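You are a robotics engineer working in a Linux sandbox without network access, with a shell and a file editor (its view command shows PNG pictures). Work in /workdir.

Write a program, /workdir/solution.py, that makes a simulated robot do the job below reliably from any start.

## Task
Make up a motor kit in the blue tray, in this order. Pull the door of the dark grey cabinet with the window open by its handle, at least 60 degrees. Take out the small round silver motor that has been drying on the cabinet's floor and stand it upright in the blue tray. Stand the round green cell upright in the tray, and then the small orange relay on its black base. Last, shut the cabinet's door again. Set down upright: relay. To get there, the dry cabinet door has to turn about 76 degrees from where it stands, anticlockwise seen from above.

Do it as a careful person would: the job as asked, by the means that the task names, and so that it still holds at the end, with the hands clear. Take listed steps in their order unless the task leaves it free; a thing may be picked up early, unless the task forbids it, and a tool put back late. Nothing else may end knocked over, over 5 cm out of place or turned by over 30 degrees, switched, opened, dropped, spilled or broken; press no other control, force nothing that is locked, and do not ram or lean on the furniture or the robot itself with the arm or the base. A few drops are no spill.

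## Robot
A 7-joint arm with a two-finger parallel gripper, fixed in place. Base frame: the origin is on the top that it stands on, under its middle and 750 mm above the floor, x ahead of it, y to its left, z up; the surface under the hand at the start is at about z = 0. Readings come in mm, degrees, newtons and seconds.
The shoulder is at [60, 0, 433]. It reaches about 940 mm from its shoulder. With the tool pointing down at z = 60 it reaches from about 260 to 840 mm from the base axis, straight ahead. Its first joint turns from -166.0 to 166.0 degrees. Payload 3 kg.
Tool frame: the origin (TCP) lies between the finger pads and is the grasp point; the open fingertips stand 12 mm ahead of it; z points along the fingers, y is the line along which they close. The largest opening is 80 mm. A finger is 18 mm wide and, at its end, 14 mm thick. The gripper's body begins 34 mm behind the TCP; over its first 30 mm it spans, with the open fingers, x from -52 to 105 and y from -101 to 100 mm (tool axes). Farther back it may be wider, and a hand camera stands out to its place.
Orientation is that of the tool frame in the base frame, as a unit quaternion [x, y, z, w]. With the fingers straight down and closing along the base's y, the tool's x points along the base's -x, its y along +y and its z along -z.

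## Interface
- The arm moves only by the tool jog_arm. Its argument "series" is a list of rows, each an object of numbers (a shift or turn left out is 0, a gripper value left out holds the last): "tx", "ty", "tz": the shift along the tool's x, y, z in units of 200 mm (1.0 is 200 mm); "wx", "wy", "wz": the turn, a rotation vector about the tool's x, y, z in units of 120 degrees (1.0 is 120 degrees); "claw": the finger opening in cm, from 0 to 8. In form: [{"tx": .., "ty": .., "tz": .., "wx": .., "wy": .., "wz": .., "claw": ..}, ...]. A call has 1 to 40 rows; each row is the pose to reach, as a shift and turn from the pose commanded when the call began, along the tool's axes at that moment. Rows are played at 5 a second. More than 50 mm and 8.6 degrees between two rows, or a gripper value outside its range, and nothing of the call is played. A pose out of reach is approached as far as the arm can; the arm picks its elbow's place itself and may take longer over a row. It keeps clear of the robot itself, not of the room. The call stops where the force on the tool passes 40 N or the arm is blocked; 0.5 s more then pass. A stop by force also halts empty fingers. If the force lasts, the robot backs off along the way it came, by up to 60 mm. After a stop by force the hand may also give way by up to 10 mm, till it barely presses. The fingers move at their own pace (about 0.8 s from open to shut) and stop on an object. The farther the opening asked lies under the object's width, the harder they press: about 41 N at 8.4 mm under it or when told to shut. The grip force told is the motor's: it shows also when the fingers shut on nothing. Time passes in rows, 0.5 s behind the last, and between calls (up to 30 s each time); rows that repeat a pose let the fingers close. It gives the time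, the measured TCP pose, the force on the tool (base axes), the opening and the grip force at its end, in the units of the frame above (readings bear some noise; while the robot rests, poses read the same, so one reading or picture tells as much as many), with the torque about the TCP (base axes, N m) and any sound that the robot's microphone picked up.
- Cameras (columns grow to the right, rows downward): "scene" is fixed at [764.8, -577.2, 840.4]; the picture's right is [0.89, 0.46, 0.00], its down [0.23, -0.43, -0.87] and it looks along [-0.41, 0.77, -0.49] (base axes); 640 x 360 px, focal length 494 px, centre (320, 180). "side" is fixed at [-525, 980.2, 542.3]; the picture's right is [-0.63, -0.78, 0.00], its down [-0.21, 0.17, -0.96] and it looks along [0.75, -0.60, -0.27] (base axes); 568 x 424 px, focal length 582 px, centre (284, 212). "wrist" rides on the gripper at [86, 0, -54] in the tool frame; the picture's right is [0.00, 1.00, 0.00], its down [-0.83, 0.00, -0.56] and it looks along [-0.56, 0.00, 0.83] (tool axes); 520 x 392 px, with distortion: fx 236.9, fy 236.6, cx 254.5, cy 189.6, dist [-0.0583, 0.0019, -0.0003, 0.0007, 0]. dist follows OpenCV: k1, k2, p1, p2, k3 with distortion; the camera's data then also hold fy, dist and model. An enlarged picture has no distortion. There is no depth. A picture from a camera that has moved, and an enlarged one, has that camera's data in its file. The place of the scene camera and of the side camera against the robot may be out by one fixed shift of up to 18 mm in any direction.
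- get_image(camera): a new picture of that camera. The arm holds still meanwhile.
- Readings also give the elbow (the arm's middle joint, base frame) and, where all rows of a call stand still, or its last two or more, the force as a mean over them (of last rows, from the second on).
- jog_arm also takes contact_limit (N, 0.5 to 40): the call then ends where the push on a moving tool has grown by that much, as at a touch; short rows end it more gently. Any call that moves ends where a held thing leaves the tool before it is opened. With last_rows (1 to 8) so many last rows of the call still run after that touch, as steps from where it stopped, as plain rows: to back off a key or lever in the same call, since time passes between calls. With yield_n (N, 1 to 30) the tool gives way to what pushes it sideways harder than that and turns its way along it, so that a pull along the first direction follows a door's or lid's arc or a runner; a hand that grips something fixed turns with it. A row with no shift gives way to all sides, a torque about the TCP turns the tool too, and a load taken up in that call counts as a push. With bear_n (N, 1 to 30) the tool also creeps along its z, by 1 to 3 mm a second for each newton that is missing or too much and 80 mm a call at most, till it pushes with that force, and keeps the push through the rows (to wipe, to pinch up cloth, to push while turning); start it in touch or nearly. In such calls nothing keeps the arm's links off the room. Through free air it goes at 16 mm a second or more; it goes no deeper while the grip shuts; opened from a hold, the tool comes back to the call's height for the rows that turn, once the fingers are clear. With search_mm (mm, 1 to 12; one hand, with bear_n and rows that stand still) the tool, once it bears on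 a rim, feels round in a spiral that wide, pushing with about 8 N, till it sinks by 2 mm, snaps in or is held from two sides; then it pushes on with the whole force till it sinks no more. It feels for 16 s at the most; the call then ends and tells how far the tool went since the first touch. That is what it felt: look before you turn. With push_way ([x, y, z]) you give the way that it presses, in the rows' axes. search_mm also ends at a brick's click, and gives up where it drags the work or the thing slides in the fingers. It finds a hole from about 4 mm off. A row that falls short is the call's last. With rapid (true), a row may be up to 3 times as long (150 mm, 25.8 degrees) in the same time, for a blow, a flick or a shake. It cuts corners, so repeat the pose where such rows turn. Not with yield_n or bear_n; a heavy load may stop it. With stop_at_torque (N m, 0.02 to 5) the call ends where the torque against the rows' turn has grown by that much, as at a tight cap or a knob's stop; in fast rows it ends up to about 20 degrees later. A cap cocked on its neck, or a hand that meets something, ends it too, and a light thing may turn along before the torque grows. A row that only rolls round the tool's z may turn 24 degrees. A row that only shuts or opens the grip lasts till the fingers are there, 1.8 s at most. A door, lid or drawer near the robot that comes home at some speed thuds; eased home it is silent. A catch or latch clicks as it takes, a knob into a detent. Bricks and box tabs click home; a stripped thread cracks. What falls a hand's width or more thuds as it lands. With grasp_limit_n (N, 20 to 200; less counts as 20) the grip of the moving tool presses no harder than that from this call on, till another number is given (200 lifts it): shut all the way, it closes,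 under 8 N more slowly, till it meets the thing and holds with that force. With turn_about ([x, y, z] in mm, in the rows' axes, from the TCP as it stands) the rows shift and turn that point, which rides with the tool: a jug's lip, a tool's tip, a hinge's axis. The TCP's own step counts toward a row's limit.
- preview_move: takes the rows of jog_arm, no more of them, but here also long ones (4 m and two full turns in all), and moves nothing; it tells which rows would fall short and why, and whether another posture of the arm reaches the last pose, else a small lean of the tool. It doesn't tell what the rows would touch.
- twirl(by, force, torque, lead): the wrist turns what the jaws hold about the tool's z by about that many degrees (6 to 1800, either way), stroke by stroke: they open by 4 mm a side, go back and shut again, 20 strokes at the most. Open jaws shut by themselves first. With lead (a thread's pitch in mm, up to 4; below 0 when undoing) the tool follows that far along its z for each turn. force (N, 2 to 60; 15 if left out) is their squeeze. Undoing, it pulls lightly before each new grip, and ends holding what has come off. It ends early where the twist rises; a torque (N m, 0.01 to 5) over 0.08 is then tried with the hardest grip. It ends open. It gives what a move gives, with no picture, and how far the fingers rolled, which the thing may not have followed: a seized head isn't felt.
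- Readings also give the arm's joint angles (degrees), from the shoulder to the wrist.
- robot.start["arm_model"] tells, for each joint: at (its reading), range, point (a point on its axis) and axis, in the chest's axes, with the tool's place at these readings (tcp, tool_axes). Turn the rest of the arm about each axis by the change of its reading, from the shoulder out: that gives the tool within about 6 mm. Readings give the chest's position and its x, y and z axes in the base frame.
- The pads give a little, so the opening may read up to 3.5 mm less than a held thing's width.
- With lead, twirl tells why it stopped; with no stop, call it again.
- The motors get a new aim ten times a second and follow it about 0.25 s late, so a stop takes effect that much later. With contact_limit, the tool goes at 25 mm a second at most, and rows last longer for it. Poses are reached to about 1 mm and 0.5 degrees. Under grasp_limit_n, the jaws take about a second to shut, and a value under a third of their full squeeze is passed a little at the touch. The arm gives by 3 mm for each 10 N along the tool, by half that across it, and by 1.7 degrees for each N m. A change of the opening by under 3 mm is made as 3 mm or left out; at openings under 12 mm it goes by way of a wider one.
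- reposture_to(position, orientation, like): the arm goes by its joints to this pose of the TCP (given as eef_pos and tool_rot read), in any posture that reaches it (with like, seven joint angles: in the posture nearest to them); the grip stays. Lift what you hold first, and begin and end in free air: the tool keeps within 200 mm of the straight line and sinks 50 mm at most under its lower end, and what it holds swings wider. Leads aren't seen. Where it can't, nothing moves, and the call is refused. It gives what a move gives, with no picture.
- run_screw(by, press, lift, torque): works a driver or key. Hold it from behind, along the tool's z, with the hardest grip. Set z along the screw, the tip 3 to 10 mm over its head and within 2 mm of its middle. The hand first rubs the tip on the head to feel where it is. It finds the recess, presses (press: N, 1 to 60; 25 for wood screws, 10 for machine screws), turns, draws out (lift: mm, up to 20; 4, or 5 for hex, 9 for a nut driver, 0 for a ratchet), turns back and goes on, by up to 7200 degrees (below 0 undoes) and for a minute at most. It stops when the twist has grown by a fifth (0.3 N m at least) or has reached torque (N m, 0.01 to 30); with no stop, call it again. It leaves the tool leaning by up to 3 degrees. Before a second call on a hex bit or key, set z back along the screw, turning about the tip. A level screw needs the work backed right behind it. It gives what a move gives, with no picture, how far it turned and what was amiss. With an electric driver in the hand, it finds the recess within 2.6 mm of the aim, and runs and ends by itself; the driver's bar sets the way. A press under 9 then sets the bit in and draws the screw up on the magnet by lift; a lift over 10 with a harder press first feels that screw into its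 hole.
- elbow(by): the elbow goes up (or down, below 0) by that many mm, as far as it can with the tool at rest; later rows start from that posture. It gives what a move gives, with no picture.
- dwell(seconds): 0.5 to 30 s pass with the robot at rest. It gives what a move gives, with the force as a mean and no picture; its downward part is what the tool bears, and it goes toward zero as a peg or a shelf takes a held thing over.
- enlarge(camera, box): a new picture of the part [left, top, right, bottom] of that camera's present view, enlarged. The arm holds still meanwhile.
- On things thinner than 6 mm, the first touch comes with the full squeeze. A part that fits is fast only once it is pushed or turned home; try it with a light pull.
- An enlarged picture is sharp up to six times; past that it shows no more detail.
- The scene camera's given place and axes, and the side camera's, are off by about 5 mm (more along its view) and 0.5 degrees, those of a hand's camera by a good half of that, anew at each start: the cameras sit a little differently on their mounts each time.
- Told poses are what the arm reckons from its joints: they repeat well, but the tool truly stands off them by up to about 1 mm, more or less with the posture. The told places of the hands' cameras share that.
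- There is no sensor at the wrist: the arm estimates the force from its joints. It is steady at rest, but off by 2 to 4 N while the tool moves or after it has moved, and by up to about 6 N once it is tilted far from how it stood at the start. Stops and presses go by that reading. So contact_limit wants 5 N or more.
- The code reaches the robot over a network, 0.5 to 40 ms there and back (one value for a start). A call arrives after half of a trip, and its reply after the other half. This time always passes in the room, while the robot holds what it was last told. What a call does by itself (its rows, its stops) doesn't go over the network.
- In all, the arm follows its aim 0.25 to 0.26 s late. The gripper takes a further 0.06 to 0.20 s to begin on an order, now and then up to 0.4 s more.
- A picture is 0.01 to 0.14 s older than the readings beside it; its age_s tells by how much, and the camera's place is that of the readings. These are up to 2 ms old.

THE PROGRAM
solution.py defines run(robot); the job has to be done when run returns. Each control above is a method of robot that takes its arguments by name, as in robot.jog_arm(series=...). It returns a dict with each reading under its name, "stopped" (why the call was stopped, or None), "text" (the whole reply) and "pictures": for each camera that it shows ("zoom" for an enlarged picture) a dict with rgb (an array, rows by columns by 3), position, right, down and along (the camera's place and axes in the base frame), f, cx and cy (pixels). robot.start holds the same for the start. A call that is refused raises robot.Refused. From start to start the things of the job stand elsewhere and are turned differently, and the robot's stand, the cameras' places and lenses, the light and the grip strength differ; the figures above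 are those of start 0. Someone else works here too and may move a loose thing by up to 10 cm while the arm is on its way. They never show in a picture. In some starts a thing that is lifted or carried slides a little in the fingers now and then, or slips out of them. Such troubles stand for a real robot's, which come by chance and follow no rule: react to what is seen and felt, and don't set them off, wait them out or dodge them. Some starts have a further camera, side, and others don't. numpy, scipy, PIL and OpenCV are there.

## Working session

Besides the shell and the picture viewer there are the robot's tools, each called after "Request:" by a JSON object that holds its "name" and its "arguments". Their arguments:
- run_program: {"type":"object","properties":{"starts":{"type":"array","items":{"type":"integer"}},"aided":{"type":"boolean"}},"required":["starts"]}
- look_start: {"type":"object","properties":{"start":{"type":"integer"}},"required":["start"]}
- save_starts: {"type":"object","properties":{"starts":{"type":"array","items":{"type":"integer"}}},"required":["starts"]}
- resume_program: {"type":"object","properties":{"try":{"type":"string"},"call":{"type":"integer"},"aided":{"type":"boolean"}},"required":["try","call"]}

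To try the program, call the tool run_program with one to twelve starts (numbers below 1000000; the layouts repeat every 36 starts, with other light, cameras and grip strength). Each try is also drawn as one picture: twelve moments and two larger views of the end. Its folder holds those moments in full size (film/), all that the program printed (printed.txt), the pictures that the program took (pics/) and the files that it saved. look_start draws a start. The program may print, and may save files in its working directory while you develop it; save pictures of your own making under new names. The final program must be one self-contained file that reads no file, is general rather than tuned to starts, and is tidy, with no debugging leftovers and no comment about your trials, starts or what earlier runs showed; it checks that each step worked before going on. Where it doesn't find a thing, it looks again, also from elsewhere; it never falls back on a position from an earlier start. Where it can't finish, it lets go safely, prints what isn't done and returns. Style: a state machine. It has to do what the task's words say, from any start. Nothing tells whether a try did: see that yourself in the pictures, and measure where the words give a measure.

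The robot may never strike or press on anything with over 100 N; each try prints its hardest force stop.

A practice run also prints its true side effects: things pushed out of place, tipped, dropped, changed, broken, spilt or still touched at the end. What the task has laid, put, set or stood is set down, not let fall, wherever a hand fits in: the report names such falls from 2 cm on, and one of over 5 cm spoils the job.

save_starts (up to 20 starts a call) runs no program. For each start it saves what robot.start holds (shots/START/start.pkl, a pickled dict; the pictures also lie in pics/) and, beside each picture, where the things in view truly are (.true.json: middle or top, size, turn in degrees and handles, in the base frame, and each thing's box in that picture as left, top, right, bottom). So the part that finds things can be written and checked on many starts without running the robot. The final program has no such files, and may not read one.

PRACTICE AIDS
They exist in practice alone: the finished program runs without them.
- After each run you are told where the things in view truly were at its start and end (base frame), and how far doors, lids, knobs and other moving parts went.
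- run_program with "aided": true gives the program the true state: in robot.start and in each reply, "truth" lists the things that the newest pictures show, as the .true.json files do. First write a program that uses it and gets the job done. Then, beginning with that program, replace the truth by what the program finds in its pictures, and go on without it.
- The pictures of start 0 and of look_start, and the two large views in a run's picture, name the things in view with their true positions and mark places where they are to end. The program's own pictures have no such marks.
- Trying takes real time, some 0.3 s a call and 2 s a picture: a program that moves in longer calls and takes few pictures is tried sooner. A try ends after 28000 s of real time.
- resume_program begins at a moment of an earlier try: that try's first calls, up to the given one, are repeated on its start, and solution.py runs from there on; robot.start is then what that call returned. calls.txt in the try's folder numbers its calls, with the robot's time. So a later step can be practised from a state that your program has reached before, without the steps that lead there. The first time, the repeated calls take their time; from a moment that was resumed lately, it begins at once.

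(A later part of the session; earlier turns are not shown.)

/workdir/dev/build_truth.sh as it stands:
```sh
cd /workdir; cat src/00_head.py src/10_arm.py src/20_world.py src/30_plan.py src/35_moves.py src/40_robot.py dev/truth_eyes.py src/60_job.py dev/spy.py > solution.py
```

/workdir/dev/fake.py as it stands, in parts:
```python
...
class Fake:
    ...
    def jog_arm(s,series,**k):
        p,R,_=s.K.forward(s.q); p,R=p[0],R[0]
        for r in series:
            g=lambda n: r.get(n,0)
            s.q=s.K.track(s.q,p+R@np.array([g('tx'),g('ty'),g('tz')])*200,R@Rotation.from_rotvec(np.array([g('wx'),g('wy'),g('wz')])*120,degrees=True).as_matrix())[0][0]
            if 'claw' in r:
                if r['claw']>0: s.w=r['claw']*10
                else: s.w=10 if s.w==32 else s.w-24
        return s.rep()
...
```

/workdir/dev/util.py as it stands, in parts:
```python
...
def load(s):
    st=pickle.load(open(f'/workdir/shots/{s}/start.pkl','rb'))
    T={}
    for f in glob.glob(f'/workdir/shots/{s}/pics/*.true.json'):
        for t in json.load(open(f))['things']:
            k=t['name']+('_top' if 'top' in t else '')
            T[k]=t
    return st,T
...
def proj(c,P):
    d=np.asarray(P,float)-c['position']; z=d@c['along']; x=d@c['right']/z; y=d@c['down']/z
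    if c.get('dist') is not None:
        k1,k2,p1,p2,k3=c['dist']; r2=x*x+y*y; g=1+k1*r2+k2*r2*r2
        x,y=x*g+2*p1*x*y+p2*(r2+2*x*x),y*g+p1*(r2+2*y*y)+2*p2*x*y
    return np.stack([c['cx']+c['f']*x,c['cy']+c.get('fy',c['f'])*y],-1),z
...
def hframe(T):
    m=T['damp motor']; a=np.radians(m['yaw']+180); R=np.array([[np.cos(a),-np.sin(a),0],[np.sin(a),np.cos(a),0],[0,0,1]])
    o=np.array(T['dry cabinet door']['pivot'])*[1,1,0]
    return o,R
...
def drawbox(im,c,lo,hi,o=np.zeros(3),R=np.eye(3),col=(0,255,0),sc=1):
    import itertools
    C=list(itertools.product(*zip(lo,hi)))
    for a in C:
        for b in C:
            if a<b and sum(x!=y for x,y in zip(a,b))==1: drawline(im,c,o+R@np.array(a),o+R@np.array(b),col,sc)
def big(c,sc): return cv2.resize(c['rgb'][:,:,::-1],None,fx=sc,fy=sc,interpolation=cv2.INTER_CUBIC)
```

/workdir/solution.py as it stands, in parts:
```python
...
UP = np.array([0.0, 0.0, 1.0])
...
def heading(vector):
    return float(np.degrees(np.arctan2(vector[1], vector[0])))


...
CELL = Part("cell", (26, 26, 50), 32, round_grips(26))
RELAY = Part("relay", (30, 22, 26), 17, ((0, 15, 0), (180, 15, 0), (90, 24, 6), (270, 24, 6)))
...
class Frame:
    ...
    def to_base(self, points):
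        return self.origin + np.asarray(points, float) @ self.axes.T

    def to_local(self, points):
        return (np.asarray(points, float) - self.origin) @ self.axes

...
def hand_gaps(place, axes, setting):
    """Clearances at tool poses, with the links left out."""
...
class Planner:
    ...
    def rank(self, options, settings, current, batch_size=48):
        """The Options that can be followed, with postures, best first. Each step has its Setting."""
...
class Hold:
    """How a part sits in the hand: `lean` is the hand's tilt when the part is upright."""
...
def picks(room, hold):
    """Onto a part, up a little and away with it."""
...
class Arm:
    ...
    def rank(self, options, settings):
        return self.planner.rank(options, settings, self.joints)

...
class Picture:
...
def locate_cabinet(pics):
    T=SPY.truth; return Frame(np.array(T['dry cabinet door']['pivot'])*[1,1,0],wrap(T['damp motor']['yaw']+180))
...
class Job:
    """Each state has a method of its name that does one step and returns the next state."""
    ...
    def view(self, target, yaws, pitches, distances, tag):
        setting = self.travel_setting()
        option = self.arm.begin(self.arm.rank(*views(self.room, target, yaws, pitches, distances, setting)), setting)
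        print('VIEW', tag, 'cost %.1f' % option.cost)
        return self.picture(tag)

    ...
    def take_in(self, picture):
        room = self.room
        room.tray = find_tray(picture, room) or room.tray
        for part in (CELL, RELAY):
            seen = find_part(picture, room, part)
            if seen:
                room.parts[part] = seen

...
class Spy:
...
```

```bash
cd /workdir && python3 - <<'EOF'
p='/workdir/dev/fake.py'; s=open(p).read()
s=s.replace("else: s.w=10 if s.w==32 else s.w-24","elif r is series[0]: s.w=10 if s.w==32 else s.w-24")
open(p,'w').write(s)
EOF
(OMP_NUM_THREADS=1 python3 dev/fake.py $(seq 0 17) > /tmp/f1.txt 2>&1 &  OMP_NUM_THREADS=1 python3 dev/fake.py $(seq 18 35) > /tmp/f2.txt 2>&1; wait); cat /tmp/f1.txt /tmp/f2.txt | cut -c1-420
```

```text
0 FAIL missed 24s 11 DOOR 76 [  8. 100.] 8.9 | DOOR 84 [ 8.  19.9] 11.1 | DOOR 68 [  8.7 100. ] 8.8 | DOOR 88 [ 8.  18.1] 11.3 | DOOR 64 [  9.1 100. ] 7.4 | SWING (35, 40, 20) 11.3 | PICK motor 30 27 7.1 V ['1.7', '2.2', '1.8']
1 FAIL missed 9s 11 DOOR 76 [9.1 5.9] 8.9 | SWING (45, 20, 20) 8.9 | PICK motor 30 27 6.6 V ['1.7', '2.2', '1.8']
2 FAIL missed 10s 11 DOOR 76 [ 7.2 13.3] 8.9 | SWING (45, 20, 20) 8.9 | PICK motor 30 27 6.6 V ['1.9', '2.2', '1.8']
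3 FAIL missed 10s 11 DOOR 76 [9.8 6.4] 6.5 | SWING (45, 20, 20) 6.5 | PICK motor 30 27 5.8 V ['1.4', '1.3', '1.8']
4 FAIL missed 9s 13 DOOR 76 [ 4.8 14.7] 8.9 | SWING (45, 20, 20) 8.9 | PICK motor 30 27 7.5 V ['2.2', '2.6', '1.7']
5 FAIL missed 10s 13 DOOR 76 [23.1  7.6] 8.9 | DOOR 84 [13.7  7.6] 9.7 | SWING (35, 40, 8) 9.7 | PICK motor 30 27 6.9 V ['2.3', '2.6', '1.8']
6 FAIL missed 9s 11 DOOR 76 [7.4 6.4] 8.9 | SWING (45, 20, 20) 8.9 | PICK motor 30 27 6.6 V ['1.7', '2.2', '1.8']
7 FAIL missed 9s 11 DOOR 76 [6.4 6.2] 8.9 | SWING (45, 20, 20) 8.9 | PICK motor 30 27 6.6 V ['1.7', '2.2', '1.8']
8 FAIL missed 10s 13 DOOR 76 [ 6.7 12.5] 8.9 | SWING (45, 20, 20) 8.9 | PICK motor 30 27 7.5 V ['2.2', '2.6', '1.7']
9 FAIL missed 8s 9 DOOR 76 [12.   7.3] 5.5 | SWING (35, 40, 15) 5.5 | PICK motor 30 27 5.9 V ['1.3', '1.0', '1.8']
10 FAIL missed 8s 11 DOOR 76 [15.3  8.3] 8.9 | SWING (45, 20, 20) 8.9 | PICK motor 30 27 6.6 V ['1.7', '2.2', '1.8']
11 FAIL missed 10s 11 DOOR 76 [5.5 7.3] 6.5 | SWING (45, 20, 20) 6.5 | PICK motor 30 27 6.1 V ['1.4', '1.1', '1.7']
12 FAIL missed 8s 9 DOOR 76 [5.8 7.3] 5.6 | SWING (35, 40, 15) 5.6 | PICK motor 30 27 6.1 V ['1.7', '1.1', '1.6']
13 FAIL missed 9s 10 DOOR 76 [7.8 5.5] 5.1 | SWING (35, 40, 15) 5.1 | PICK motor 30 27 6.1 V ['1.6', '1.6', '1.6']
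14 FAIL missed 9s 9 DOOR 76 [7.6 6. ] 5.7 | SWING (35, 40, 15) 5.7 | PICK motor 30 27 6.0 V ['1.4', '1.1', '1.7']
15 FAIL missed 16s 10 DOOR 76 [ 24.3 100. ] 6.8 | DOOR 84 [ 10.3 100. ] 7.5 | DOOR 68 [ 19.7 100. ] 6.8 | DOOR 88 [  9.9 100. ] 7.7 | DOOR 64 [ 16.9 100. ] 5.1 | SWING (35, 40, 20) 7.5 | PICK motor 30 27 6.5 V ['2.0', '2.1', '1.7']
16 FAIL missed 11s 10 DOOR 76 [18.7  7.8] 5.1 | DOOR 84 [100.    7.2] 5.4 | DOOR 68 [13.9  7.8] 4.7 | SWING (35, 40, 8) 4.7 | PICK motor 30 27 6.0 V ['1.8', '1.6', '1.7']
17 FAIL missed 11s 9 DOOR 76 [18.3  7.5] 5.6 | DOOR 84 [100.   7.] 5.9 | DOOR 68 [10.8  7.5] 5.3 | SWING (35, 40, 15) 5.3 | PICK motor 30 27 6.1 V ['1.3', '1.1', '1.6']
18 FAIL missed 8s 12 DOOR 76 [ 9.5 29.2] 8.9 | DOOR 84 [9. 7.] 11.1 | SWING (35, 40, 20) 11.1 | PICK motor 30 27 7.1 V ['1.7', '2.2', '1.8']
19 FAIL missed 9s 9 DOOR 76 [6.5 7.3] 5.6 | SWING (35, 40, 15) 5.6 | PICK motor 30 27 6.0 V ['1.3', '1.1', '1.6']
20 FAIL missed 13s 9 DOOR 76 [ 7.2 22.7] 5.6 | DOOR 84 [7.  5.6] 5.9 | SWING (35, 40, 15) 5.9 | PICK motor 30 27 6.0 V ['1.4', '1.1', '1.6']
21 FAIL missed 13s 13 DOOR 76 [ 9.6 15. ] 8.9 | SWING (45, 20, 20) 8.9 | PICK motor 30 27 7.5 V ['2.2', '2.6', '1.7']
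22 FAIL missed 9s 9 DOOR 76 [ 7.4 10.2] 5.7 | SWING (35, 40, 15) 5.7 | PICK motor 30 27 6.0 V ['1.2', '1.1', '1.7']
23 FAIL missed 12s 12 DOOR 76 [100.   11.5] 8.9 | DOOR 84 [100.   11.5] 11.1 | DOOR 68 [14.9 12. ] 8.7 | SWING (45, 20, 20) 8.7 | PICK motor 30 27 7.5 V ['1.8', '2.2', '1.8']
24 FAIL missed 15s 13 DOOR 76 [100.   7.] 8.9 | DOOR 84 [100.   7.] 9.7 | DOOR 68 [100.   18.2] 8.8 | DOOR 88 [100.   7.] 9.8 | DOOR 64 [100.   26.8] 6.2 | SWING (45, 20, 20) 8.9 | PICK motor 30 27 7.5 V ['1.8', '2.6', '1.7']
25 FAIL missed 8s 9 DOOR 76 [7.3 7.8] 5.7 | SWING (35, 40, 15) 5.7 | PICK motor 30 27 6.0 V ['1.4', '1.1', '1.7']
26 FAIL missed 9s 9 DOOR 76 [6.9 6.7] 5.5 | SWING (35, 40, 15) 5.5 | PICK motor 30 27 5.9 V ['1.3', '1.0', '1.8']
27 FAIL missed 10s 13 DOOR 76 [7.7 7.9] 14.0 | SWING (45, 20, 25) 14.0 | PICK motor 30 27 9.5 V ['2.1', '4.8', '1.8']
28 FAIL missed 11s 11 DOOR 76 [17.3 16.1] 6.5 | SWING (45, 20, 20) 6.5 | PICK motor 30 27 5.8 V ['1.5', '1.1', '1.8']
29 FAIL missed 9s 9 DOOR 76 [ 7.3 15. ] 5.5 | SWING (35, 40, 15) 5.5 | PICK motor 30 27 5.9 V ['1.3', '1.0', '1.8']
30 FAIL missed 9s 9 DOOR 76 [6.9 6.2] 5.5 | SWING (35, 40, 15) 5.5 | PICK motor 30 27 5.9 V ['1.2', '1.0', '1.8']
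31 FAIL missed 13s 11 DOOR 76 [100.    8.5] 6.8 | DOOR 84 [100.    8.5] 7.5 | DOOR 68 [100.    8.5] 6.8 | DOOR 88 [100.    8.5] 7.7 | DOOR 64 [100.    8.6] 5.1 | SWING (45, 20, 20) 6.8 | PICK motor 30 27 6.5 V ['1.9', '2.1', '1.7']
32 FAIL missed 8s 9 DOOR 76 [4.7 7.6] 5.5 | SWING (35, 40, 15) 5.5 | PICK motor 30 27 5.9 V ['1.7', '1.0', '1.8']
33 FAIL missed 9s 12 DOOR 76 [ 9.1 13.8] 6.5 | SWING (45, 20, 20) 6.5 | PICK motor 30 27 6.1 V ['1.9', '1.6', '1.7']
34 FAIL missed 14s 10 DOOR 76 [100.   13.8] 6.0 | DOOR 84 [19.6 13.8] 6.5 | DOOR 68 [100.   13.9] 5.7 | DOOR 88 [14.3 13.8] 6.8 | SWING (35, 40, 15) 6.8 | PICK motor 30 27 5.9 V ['1.5', '1.2', '1.7']
35 FAIL missed 11s 13 DOOR 76 [7.8 7.7] 8.9 | SWING (45, 20, 20) 8.9 | PICK motor 30 27 7.5 V ['2.2', '2.6', '1.7']
```

```bash
cd /workdir && python3 - <<'EOF'
p='/workdir/dev/fake.py'; s=open(p).read()
s=s.replace("for r in series:","for i,r in enumerate(series):").replace("elif r is series[0]:","elif i==0:")
open(p,'w').write(s)
EOF
cat > dev/dbg.py <<'EOF'
import sys; sys.path.insert(0,'/workdir/dev')
from fake import *
G={'__name__':'x'}; exec(open('/workdir/solution.py').read(),G); globals().update({k:v for k,v in G.items() if k not in('load','__name__')})
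def setup(n,ang=76):
    f=Fake(n,G); G['SPY']=Spy(f); j=Job(G['SPY']); j.room.cabinet=locate_cabinet([]); j.take_in(Picture({})); j.room.door_angle=ang; return j
if __name__=='__main__':
  for n,part in ((24,CELL),(31,CELL),(15,RELAY),(28,CELL)):
    j=setup(n,84); room=j.room; fr=room.parts[part]; print(n,fr.origin,room.cabinet.to_local(fr.origin),'tray',room.tray.origin)
    for lean in (0,-20,20,-40,30):
        o,s=picks(room,Hold(part,lean,part.grips[0][1]))
        pl=np.array([[p[0] for p in x.poses] for x in o]); ax=np.array([[p[1] for p in x.poses] for x in o])
        g=np.min([hand_gaps(pl[:,k],ax[:,k],s[k]) for k in range(10)],0)
        print(lean,[(int(heading(-a[:,0])),int(x[1]),int(x[2])) for a,x in zip(ax[:,0],g)][::2], len(j.arm.rank(o,s)))
EOF
OMP_NUM_THREADS=1 python3 dev/dbg.py
```

```text
24 [ 209. -135.    0.] [-461.   88.    0.] tray [467.  67.   0.]
0 [(-127, -22, -10), (-97, -35, 9), (-67, -1, -2), (-37, -27, -16), (-7, -30, -22), (22, 0, -19), (52, -22, -10), (83, -35, 9), (112, -1, -2), (142, 0, -16), (173, 0, -22), (-157, 0, -19)] 0
-20 [(-127, -33, -17), (-97, -17, -2), (-67, -4, -11), (-37, -4, -19), (-7, -3, -23), (23, -8, -17), (52, -11, -4), (83, -34, 10), (112, -22, 1), (142, -11, -12), (173, -14, -21), (-157, -14, -22)] 0
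20 [(-127, -11, -4), (-97, -34, 10), (-67, -22, 1), (-37, -39, -12), (-7, -33, -21), (23, -14, -22), (52, -33, -17), (83, -29, -2), (112, -29, -11), (142, -7, -19), (173, -3, -23), (-157, -5, -17)] 0
-40 [(-127, -36, -23), (-97, -27, -13), (-67, -31, -19), (-37, -34, -23), (-7, -26, -24), (22, -27, -16), (52, -1, -5), (83, -35, 9), (112, -41, -3), (142, -58, -12), (173, -48, -23), (-157, -36, -24)] 0
30 [(-127, -6, -4), (-97, -34, 9), (-67, -29, 1), (-37, -35, -10), (-7, -34, -21), (22, -26, -23), (52, -34, -20), (83, -48, -9), (112, -35, -15), (142, -28, -20), (173, -20, -23), (-157, -23, -17)] 0
31 [  38. -247.    0.] [-468.1   75.     0. ] tray [ 356. -382.    0.]
0 [(19, 0, -16), (49, 1, -1), (79, 0, -19), (109, 0, -27), (139, 0, -29), (169, 0, -27), (-161, 0, -16), (-131, 1, -1), (-101, -3, -19), (-71, 0, -27), (-40, 0, -29), (-11, 0, -27)] 0
-20 [(19, -2, -12), (48, 8, -1), (79, -3, -16), (109, -3, -28), (139, -4, -30), (169, -4, -28), (-161, -4, -20), (-131, -4, -12), (-101, -4, -24), (-71, -4, -28), (-40, -4, -29), (-11, -6, -26)] 0
20 [(19, -29, -20), (48, -29, -12), (79, -25, -24), (109, -14, -28), (139, -3, -29), (169, -6, -26), (-161, -2, -12), (-131, -6, -1), (-101, -25, -16), (-71, -21, -28), (-40, -3, -30), (-11, -3, -28)] 0
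-40 [(19, -13, -13), (49, -16, -2), (79, -25, -17), (109, -20, -27), (139, -17, -31), (169, -27, -31), (-161, -27, -25), (-131, -27, -21), (-101, -30, -28), (-71, -42, -31), (-40, -37, -31), (-11, -20, -24)] 0
30 [(19, -43, -22), (49, -48, -16), (79, -26, -26), (109, -31, -29), (139, -12, -29), (169, -20, -24), (-161, -7, -13), (-131, -22, -1), (-101, -31, -16), (-71, -31, -28), (-40, -8, -30), (-11, -7, -29)] 0
15 [ 103. -192.    0.] [-461.   159.8    0. ] tray [ 291. -172.    0.]
0 [(64, -9, 4)] 0
-20 [(64, -32, 0)] 0
20 [(64, -23, 3)] 0
-40 [(64, -57, -24)] 0
30 [(64, -37, 3)] 0
28 [242. 126.   0.] [-460.3  140.7    0. ] tray [430. 482.   0.]
0 [(130, 5, 19), (160, 5, 19), (-170, 1, 19), (-140, 0, 19), (-110, -1, 19), (-79, -5, 19), (-50, 12, 19), (-19, -7, 19), (9, -11, 19), (39, 0, 19), (70, -1, 19), (99, -5, 19)] 13
-20 [(130, -4, 18), (160, 11, 18), (-170, 5, 18), (-140, -3, 18), (-110, -10, 18), (-79, -2, 18), (-50, 5, 18), (-19, 6, 18), (9, -3, 18), (39, -3, 18), (70, -1, 18), (99, -10, 18)] 14
20 [(130, -29, 18), (160, -29, 18), (-170, -3, 18), (-140, -3, 18), (-110, -1, 18), (-79, -10, 18), (-50, -4, 18), (-19, -29, 18), (9, -32, 18), (39, -15, 18), (70, -10, 18), (99, -29, 18)] 0
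-40 [(130, -19, 15), (160, -16, 13), (-170, -26, 17), (-140, -40, 12), (-110, -24, 15), (-80, -12, 15), (-50, -12, 18), (-19, -12, 17), (9, -30, 14), (39, -12, 18), (70, 0, 18), (99, -14, 18)] 0
30 [(130, -48, 18), (160, -31, 18), (-170, -9, 18), (-140, -7, 18), (-110, -1, 18), (-80, -12, 18), (-50, -12, 18), (-19, -33, 18), (9, -34, 18), (39, -23, 18), (70, -15, 18), (99, -31, 18)] 0
```

```bash
cd /workdir && cat > dev/jig.py <<'EOF'
import sys; sys.path.insert(0,'/workdir/dev')
from util import *
tiles=[]
for s,cam in ((4,'scene'),(1,'scene'),(31,'scene'),(28,'side'),(1,'side'),(31,'wrist'),(28,'wrist'),(0,'wrist')):
    st,T=load(s); o,R=hframe(T); c=st['pictures'][cam]; c={k:(np.array(v) if isinstance(v,list) else v) for k,v in c.items()}
    sc=5; im=big(c,sc)
    drawbox(im,c,(-533,-72,0),(-409,32,45),o,R,(0,255,0),sc)
    drawbox(im,c,(-505,32,35),(-437,60,48),o,R,(0,0,255),sc)
    p,_=proj(c,o+R@np.array([-471,0,25])); p=(p*sc).astype(int)
    im=cv2.copyMakeBorder(im,300,300,300,300,0); tiles.append(im[p[1]+300-240:p[1]+540,p[0]+60:p[0]+540])
cv2.imwrite('dev/a.png',np.vstack([np.hstack(tiles[:4]),np.hstack(tiles[4:])]))
EOF
python3 dev/jig.py
```

```text
(no output)
```

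View /workdir/dev/a.png

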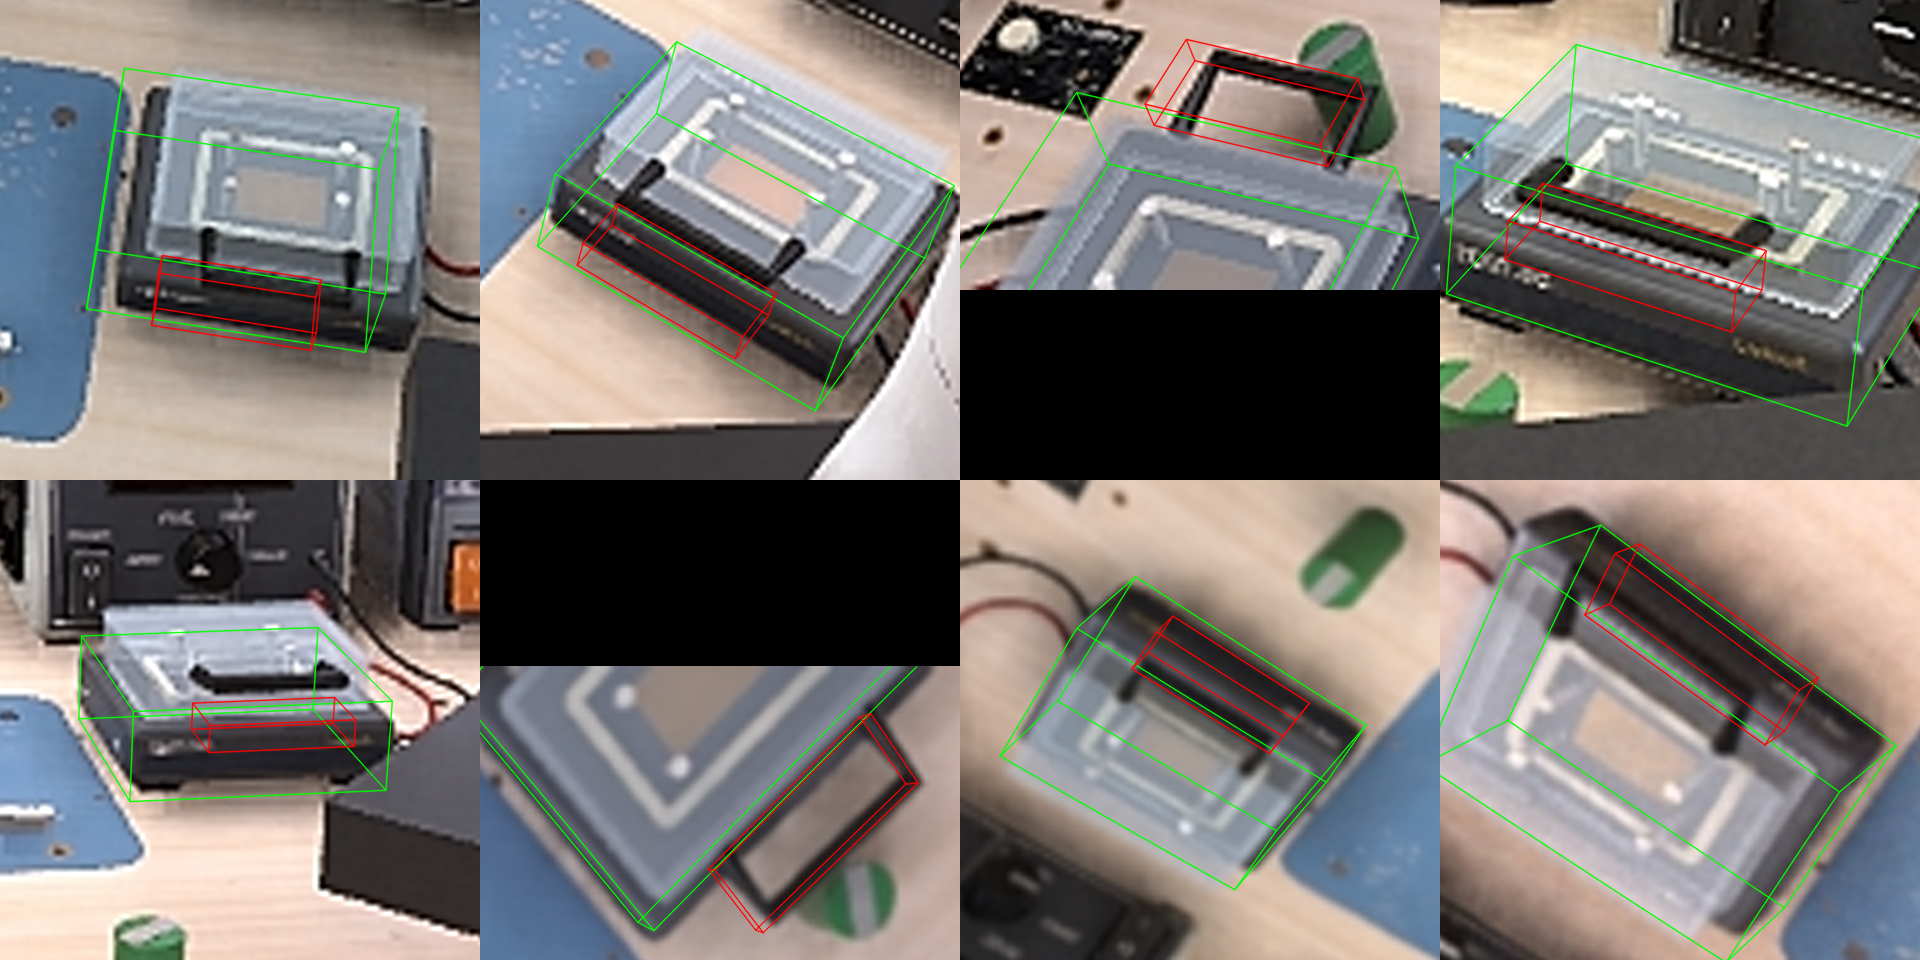

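```bash
cd /workdir && cat > dev/exp.py <<'EOF'
def run(robot):
    global SPY
    SPY=Spy(robot); j=Job(SPY); room=j.room; room.cabinet=locate_cabinet([]); j.take_in(Picture({})); cab=room.cabinet
    def zoom(P,half,tag):
        p=SPY.data[-1]['pic']; d=np.array(P)-p['position']; z=d@p['along']; u=p['cx']+p['f']*(d@p['right'])/z; v=p['cy']+p['f']*(d@p['down'])/z
        r=SPY.enlarge(camera='wrist',box=[int(u-half*4/3),int(v-half),int(u+half*4/3),int(v+half)])
        SPY.data.append(dict(SPY.data[-1],tag=tag,pic=r['pictures']['zoom'])); pickle.dump(SPY.data,open('data.pkl','wb'))
    t=cab.to_base([-471,20,40])
    for yaw,pitch in ((-90,10),(-90,55),(180,60),(180,70),(-135,60),(-45,50)):
        try: j.view(t,cab.yaw+yaw+np.array([0,10,-10,20,-20]),(pitch,pitch-8,pitch-16),(220,270,330),'jig')
        except Setback as e: print(e)
    r=room.parts[RELAY]
    for yaw,pitch in ((0,10),(0,55),(60,55),(90,60),(180,55),(-90,60),(-60,55),(135,55)):
        try:
            j.view(r.origin+13*UP,r.yaw+yaw+np.array([0,10,-10]),(pitch,pitch-8,pitch-16),(170,220,270),'relay'); zoom(r.origin+13*UP,36,'relayzoom')
        except Setback as e: print(e)
EOF
sh dev/build_truth.sh; cat dev/exp.py >> solution.py
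```

```text
(no output)
```

Request:
{"name": "run_program", "arguments": {"starts": [30], "aided": true}}

```text
start 30: the program ran to its end; ended at 59 s after 50 calls; force stops 0; side effects: none; picture: runs/007_start30/film.png
truly, at the start (base frame, mm): dry cabinet door middle [574.0, 516.0, 250.0], turned to 0.0 degrees (shut 0.0, open 92.0); damp motor middle [573.0, 573.0, 125.0], turned -135.0 degrees; blue board tray top [477.0, 457.0, 3.0], turned -72.0 degrees; cell with a tab middle [256.0, 274.0, 25.0], turned -53.0 degrees; open relay middle [375.0, 335.0, 13.0], turned 133.0 degrees; hot air wand middle [689.0, 53.0, 225.0], turned -135.0 degrees; power resistor middle [413.0, 187.0, 5.0], turned -139.0 degrees; salvage board middle [488.0, 262.0, 7.0], turned -135.0 degrees; test jig clamp lid middle [377.0, 47.0, 55.0], turned to -0.0 degrees (shut 0.0, open 100.0)
truly, at the end (base frame, mm): dry cabinet door middle [574.0, 516.0, 250.0], turned to 0.0 degrees (shut 0.0, open 92.0); blue board tray top [477.0, 457.0, 3.0], turned -72.0 degrees; cell with a tab middle [256.0, 274.0, 25.0], turned -53.0 degrees; open relay middle [375.0, 335.0, 13.0], turned 133.0 degrees; blue board tray middle [477.0, 457.0, 15.0], turned -72.0 degrees; salvage board middle [488.0, 262.0, 7.0], turned -135.0 degrees; power resistor middle [413.0, 187.0, 5.0], turned -139.0 degrees; amplifier board middle [566.0, 340.0, 7.0], turned -135.0 degrees; dry cabinet power switch middle [479.0, 614.0, 45.0], turned to -7.0 degrees (shut -7.0, open 7.0); washed board middle [559.0, 191.0, 1.0], turned -135.0 degrees; sleeved cell pack middle [643.0, 276.0, 10.0], turned -135.0 degrees; test jig clamp lid middle [377.0, 47.0, 55.0], turned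 to -0.0 degrees (shut 0.0, open 100.0); test jig middle [382.0, 42.0, 20.0], turned -135.0 degrees; hot air station heat knob middle [640.0, 105.0, 60.0], turned to 0.0 degrees (shut 0.0, open 120.0); hot air station power switch middle [700.0, 158.0, 40.0], turned to -7.0 degrees (shut -7.0, open 7.0); lamp module middle [226.0, 14.0, 4.0], turned -135.0 degrees
truly, parts that move: dry cabinet door turns from 0 (shut) to 92 (open) degrees: 0 at the start, 0 to 0 on the way, 0 at the end; test jig clamp lid turns from 0 (shut) to 100 (open) degrees: -0 at the start, -0 to -0 on the way, -0 at the end; power supply voltage knob turns from 0 (shut) to 180 (open) degrees: 0 at the start, 0 to 0 on the way, 0 at the end; power supply power switch turns from -7 (shut) to 7 (open) degrees: -7 at the start, -7 to -7 on the way, -7 at the end; bench meter power switch turns from -7 (shut) to 7 (open) degrees: -7 at the start, -7 to -7 on the way, -7 at the end; dry cabinet power switch turns from -7 (shut) to 7 (open) degrees: -7 at the start, -7 to -7 on the way, -7 at the end; hot air station heat knob turns from 0 (shut) to 120 (open) degrees: 0 at the start, 0 to 0 on the way, 0 at the end; hot air station power switch turns from -7 (shut) to 7 (open) degrees: -7 at the start, -7 to -7 on the way, -7 at the end
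95.] F [2.1, -2.8, -0.2] w 80.0 0.0   dq 0.6
VIEW jig cost 6.5
14 repo 16.6 [355.6 283.6 175.4] [  26.   13.   14.  146.   26.   34. -163.] F [-1.0, -1.0, 0.9] w 80.0 0.2   dq 0.4
15 repo 18.6 [383.8 207.6 164.9] [  34.   11.    4.  154.   80.   14. -132.] F [-0.6, -0.3, -1.5] w 80.0 0.1   dq 0.9
16 repo 20.6 [300.6  68.  162.4] [ 41.   8.  -6. 162. 134.  -5. -99.] F [1.5, -1.8, -1.8] w 80.0 0.1   dq 2.7
VIEW jig cost 5.8
18 repo 22.9 [396.8 204.  149.1] [ 45.  16.  -4. 152.  71.   7. -76.] F [0.7, -2.8, 0.4] w 80.0 0.3   dq 1.3
19 repo 25.1 [369.6 318.6 124.5] [ 50.  23.  -3. 143.  11.  18. -55.] F [0.1, 0.2, -0.1] w 80.0 0.1   dq 0.7
20 repo 27.3 [356.9 354.9  96.1] [ 55.  31.  -2. 133. -50.  30. -32.] F [2.1, -2.5, 0.8] w 80.0 0.1   dq 1.0
VIEW relay cost 2.5
23 repo 29.4 [368.6 334.   90.6] [ 42.  31.   4. 134.  -2.  27. -86.] F [-1.4, -0.9, 1.7] w 80.0 0.0   dq 2.1
24 repo 31.4 [401.7 305.4  90.6] [  31.   31.    9.  136.   49.   22. -141.] F [-1.1, -1.0, 0.5] w 80.0 0.0   dq 3.1
VIEW relay cost 1.6
27 repo 33.3 [414.  343.7  91.1] [  37.   37.    5.  121.   10.   42. -161.] F [-1.4, -1.3, 0.3] w 80.0 0.1   dq 1.2
VIEW relay cost 0.7
30 repo 34.5 [409.  366.7  86.8] [  42.   41.    4.  112.   -2.   53. -176.] F [0.3, -0.7, 0.5] w 80.0 0.1   dq 2.8
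VIEW relay cost 0.4
33 repo 38.1 [402.9 424.2 162.3] [ 66.  35. -14. 109.   4.  58. -76.] F [-0.7, -1.2, 0.3] w 80.0 0.1   dq 1.3
34 repo 40.9 [360.4 401.5 102.6] [ 83.  38. -26. 123.   9.  38.  13.] F [0.0, 0.0, 0.2] w 80.0 0.0   dq 0.3
35 repo 43.7 [347.9 363.8  91.2] [101.  41. -37. 136.  16.  19. 101.] F [1.0, -1.2, -0.1] w 80.0 0.0   dq 0.5
VIEW relay cost 3.7
38 repo 46.9 [339.9 315.7  83. ] [105.  44. -40. 140.  75.  21.   3.] F [1.8, -1.0, -1.0] w 80.0 0.1   dq 3.4
39 repo 50.0 [341.6 303.2  87.3] [116.  50. -49. 143. 141.  28. -97.] F [0.1, 0.1, 1.1] w 80.0 0.1   dq 0.4
VIEW relay cost 3.9
42 repo 51.5 [363.2 297.1  91.1] [ 104.   44.  -48.  143.  119.   37. -120.] F [0.0, -1.1, 0.9] w 80.0 0.1   dq 1.8
VIEW relay cost 1.9
45 repo 53.9 [349.6 361.  106.7] [  83.   36.  -34.  132.   72.   46. -134.] F [-0.4, -0.7, 0.1] w 80.0 0.1   dq 3.9
46 repo 55.7 [398.  344.8 167.7] [  67.   30.  -25.  121.   26.   60. -147.] F [0.1, -0.6, 0.8] w 80.0 0.1   dq 4.0
47 repo 57.1 [391.2 333.3 116.6] [  50.   33.   -3.  121.   -4.   52. -168.] F [0.8, -1.0, 0.8] w 80.0 0.0   dq 2.5
48 repo 58.5 [376.5 373.9  91.1] [  36.   37.   15.  122.  -32.   44. -191.] F [0.2, -1.5, 0.2] w 80.0 0.0   dq 2.1
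VIEW relay cost 3.1
```

```bash
cd /workdir && cat > dev/jig.py <<'EOF'
import sys; sys.path.insert(0,'/workdir/dev')
from util import *
D=pickle.load(open('runs/007_start30/data.pkl','rb')); T=D[-1]['truth']; o,R=hframe(T)
for k,t in T.items():
    if 'jig' in k or 'switch' in k: print(k,{a:(R.T@(np.array(b)-o) if a in('centre','pivot') else (np.array(b)-o)@R if a=='handles' else b) for a,b in t.items() if a not in('name','box')})
tiles=[]
for d in D:
    c={k:(np.array(v) if isinstance(v,list) else v) for k,v in d['pic'].items()}
    if d['tag'].startswith('jig'):
        sc=2; im=big(c,sc)
        drawbox(im,c,(-536,-72,0),(-406,38,40),o,R,(0,255,0),sc)
        drawbox(im,c,(-528,-60,40),(-414,30,62),o,R,(255,255,0),sc)
        drawbox(im,c,(-505,30,51),(-437,58,59),o,R,(0,0,255),sc)
        drawbox(im,c,(-205,-135,70),(140,210,100),col=(255,0,255),sc=sc)
        tiles.append(im[100:620,200:840])
tiles+= [tiles[0]*0]*(6-len(tiles))
cv2.imwrite('dev/a.png',np.vstack([np.hstack(tiles[:3]),np.hstack(tiles[3:])]))
tiles=[]
for d in D:
    c={k:(np.array(v) if isinstance(v,list) else v) for k,v in d['pic'].items()}
    if d['tag']=='relayzoom': tiles.append(cv2.resize(big(c,1),(480,360)))
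tiles+= [tiles[0]*0]*(8-len(tiles))
cv2.imwrite('dev/b.png',np.vstack([np.hstack(tiles[:4]),np.hstack(tiles[4:])]))
EOF
python3 dev/jig.py
```

```text
test jig clamp lid {'centre': array([-470.2,  -10.6,   55. ]), 'handles': array([[-470.2,   53. ,   62. ]]), 'moves': 'turns', 'axis': [0.71, 0.71, 0.0], 'pivot': array([-469.5,  -63.6,   38. ]), 'now': -0.0, 'shut_open': [0.0, 100.0]}
test jig {'centre': array([-470.2,  -17.7,   20. ]), 'size': [130.0, 110.0, 40.0], 'yaw': -135.0, 'tilt': 0, 'foot_top_z': [0.0, 40.0]}
jig return lead {'centre': array([-586.2,  -64.3,   12. ]), 'corners': [[414.0, -121.0, 50.0], [318.0, 14.0, 18.0], [290.0, -24.0, 2.0], [353.0, -114.0, 3.0]], 'top_z': 51.0}
jig lead {'centre': array([-574.2,  -75. ,    6. ]), 'corners': [[414.0, -121.0, 25.0], [336.0, -3.0, 18.0], [317.0, -24.0, 3.0], [414.0, -121.0, 25.0]], 'top_z': 25.0}
power supply power switch {'centre': array([-433.5, -160.5,   40. ]), 'handles': array([[-432.7, -155.6,   29. ]]), 'moves': 'turns', 'axis': [-0.71, -0.71, 0.0], 'pivot': array([-433.5, -163.3,   40. ]), 'now': -7.0, 'shut_open': [-7.0, 7.0]}
bench meter power switch {'centre': array([-652.7, -160.5,   37. ]), 'handles': array([[-653.4, -155.6,   26. ]]), 'moves': 'turns', 'axis': [-0.71, -0.71, 0.0], 'pivot': array([-652.7, -163.3,   37. ]), 'now': -7.0, 'shut_open': [-7.0, 7.0]}
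dry cabinet power switch {'centre': array([  2.8, 318.2,  45. ]), 'handles': array([[ -2.1, 317.5,  34. ]]), 'moves': 'turns', 'axis': [0.71, -0.71, 0.0], 'pivot': array([  5.7, 318.2,  45. ]), 'now': -7.0, 'shut_open': [-7.0, 7.0]}
hot air station power switch {'centre': array([-163.3, -160.5,   40. ]), 'handles': array([[-162.6, -155.6,   29. ]]), 'moves': 'turns', 'axis': [-0.71, -0.71, 0.0], 'pivot': array([-163.3, -163.3,   40. ]), 'now': -7.0, 'shut_open': [-7.0, 7.0]}
```

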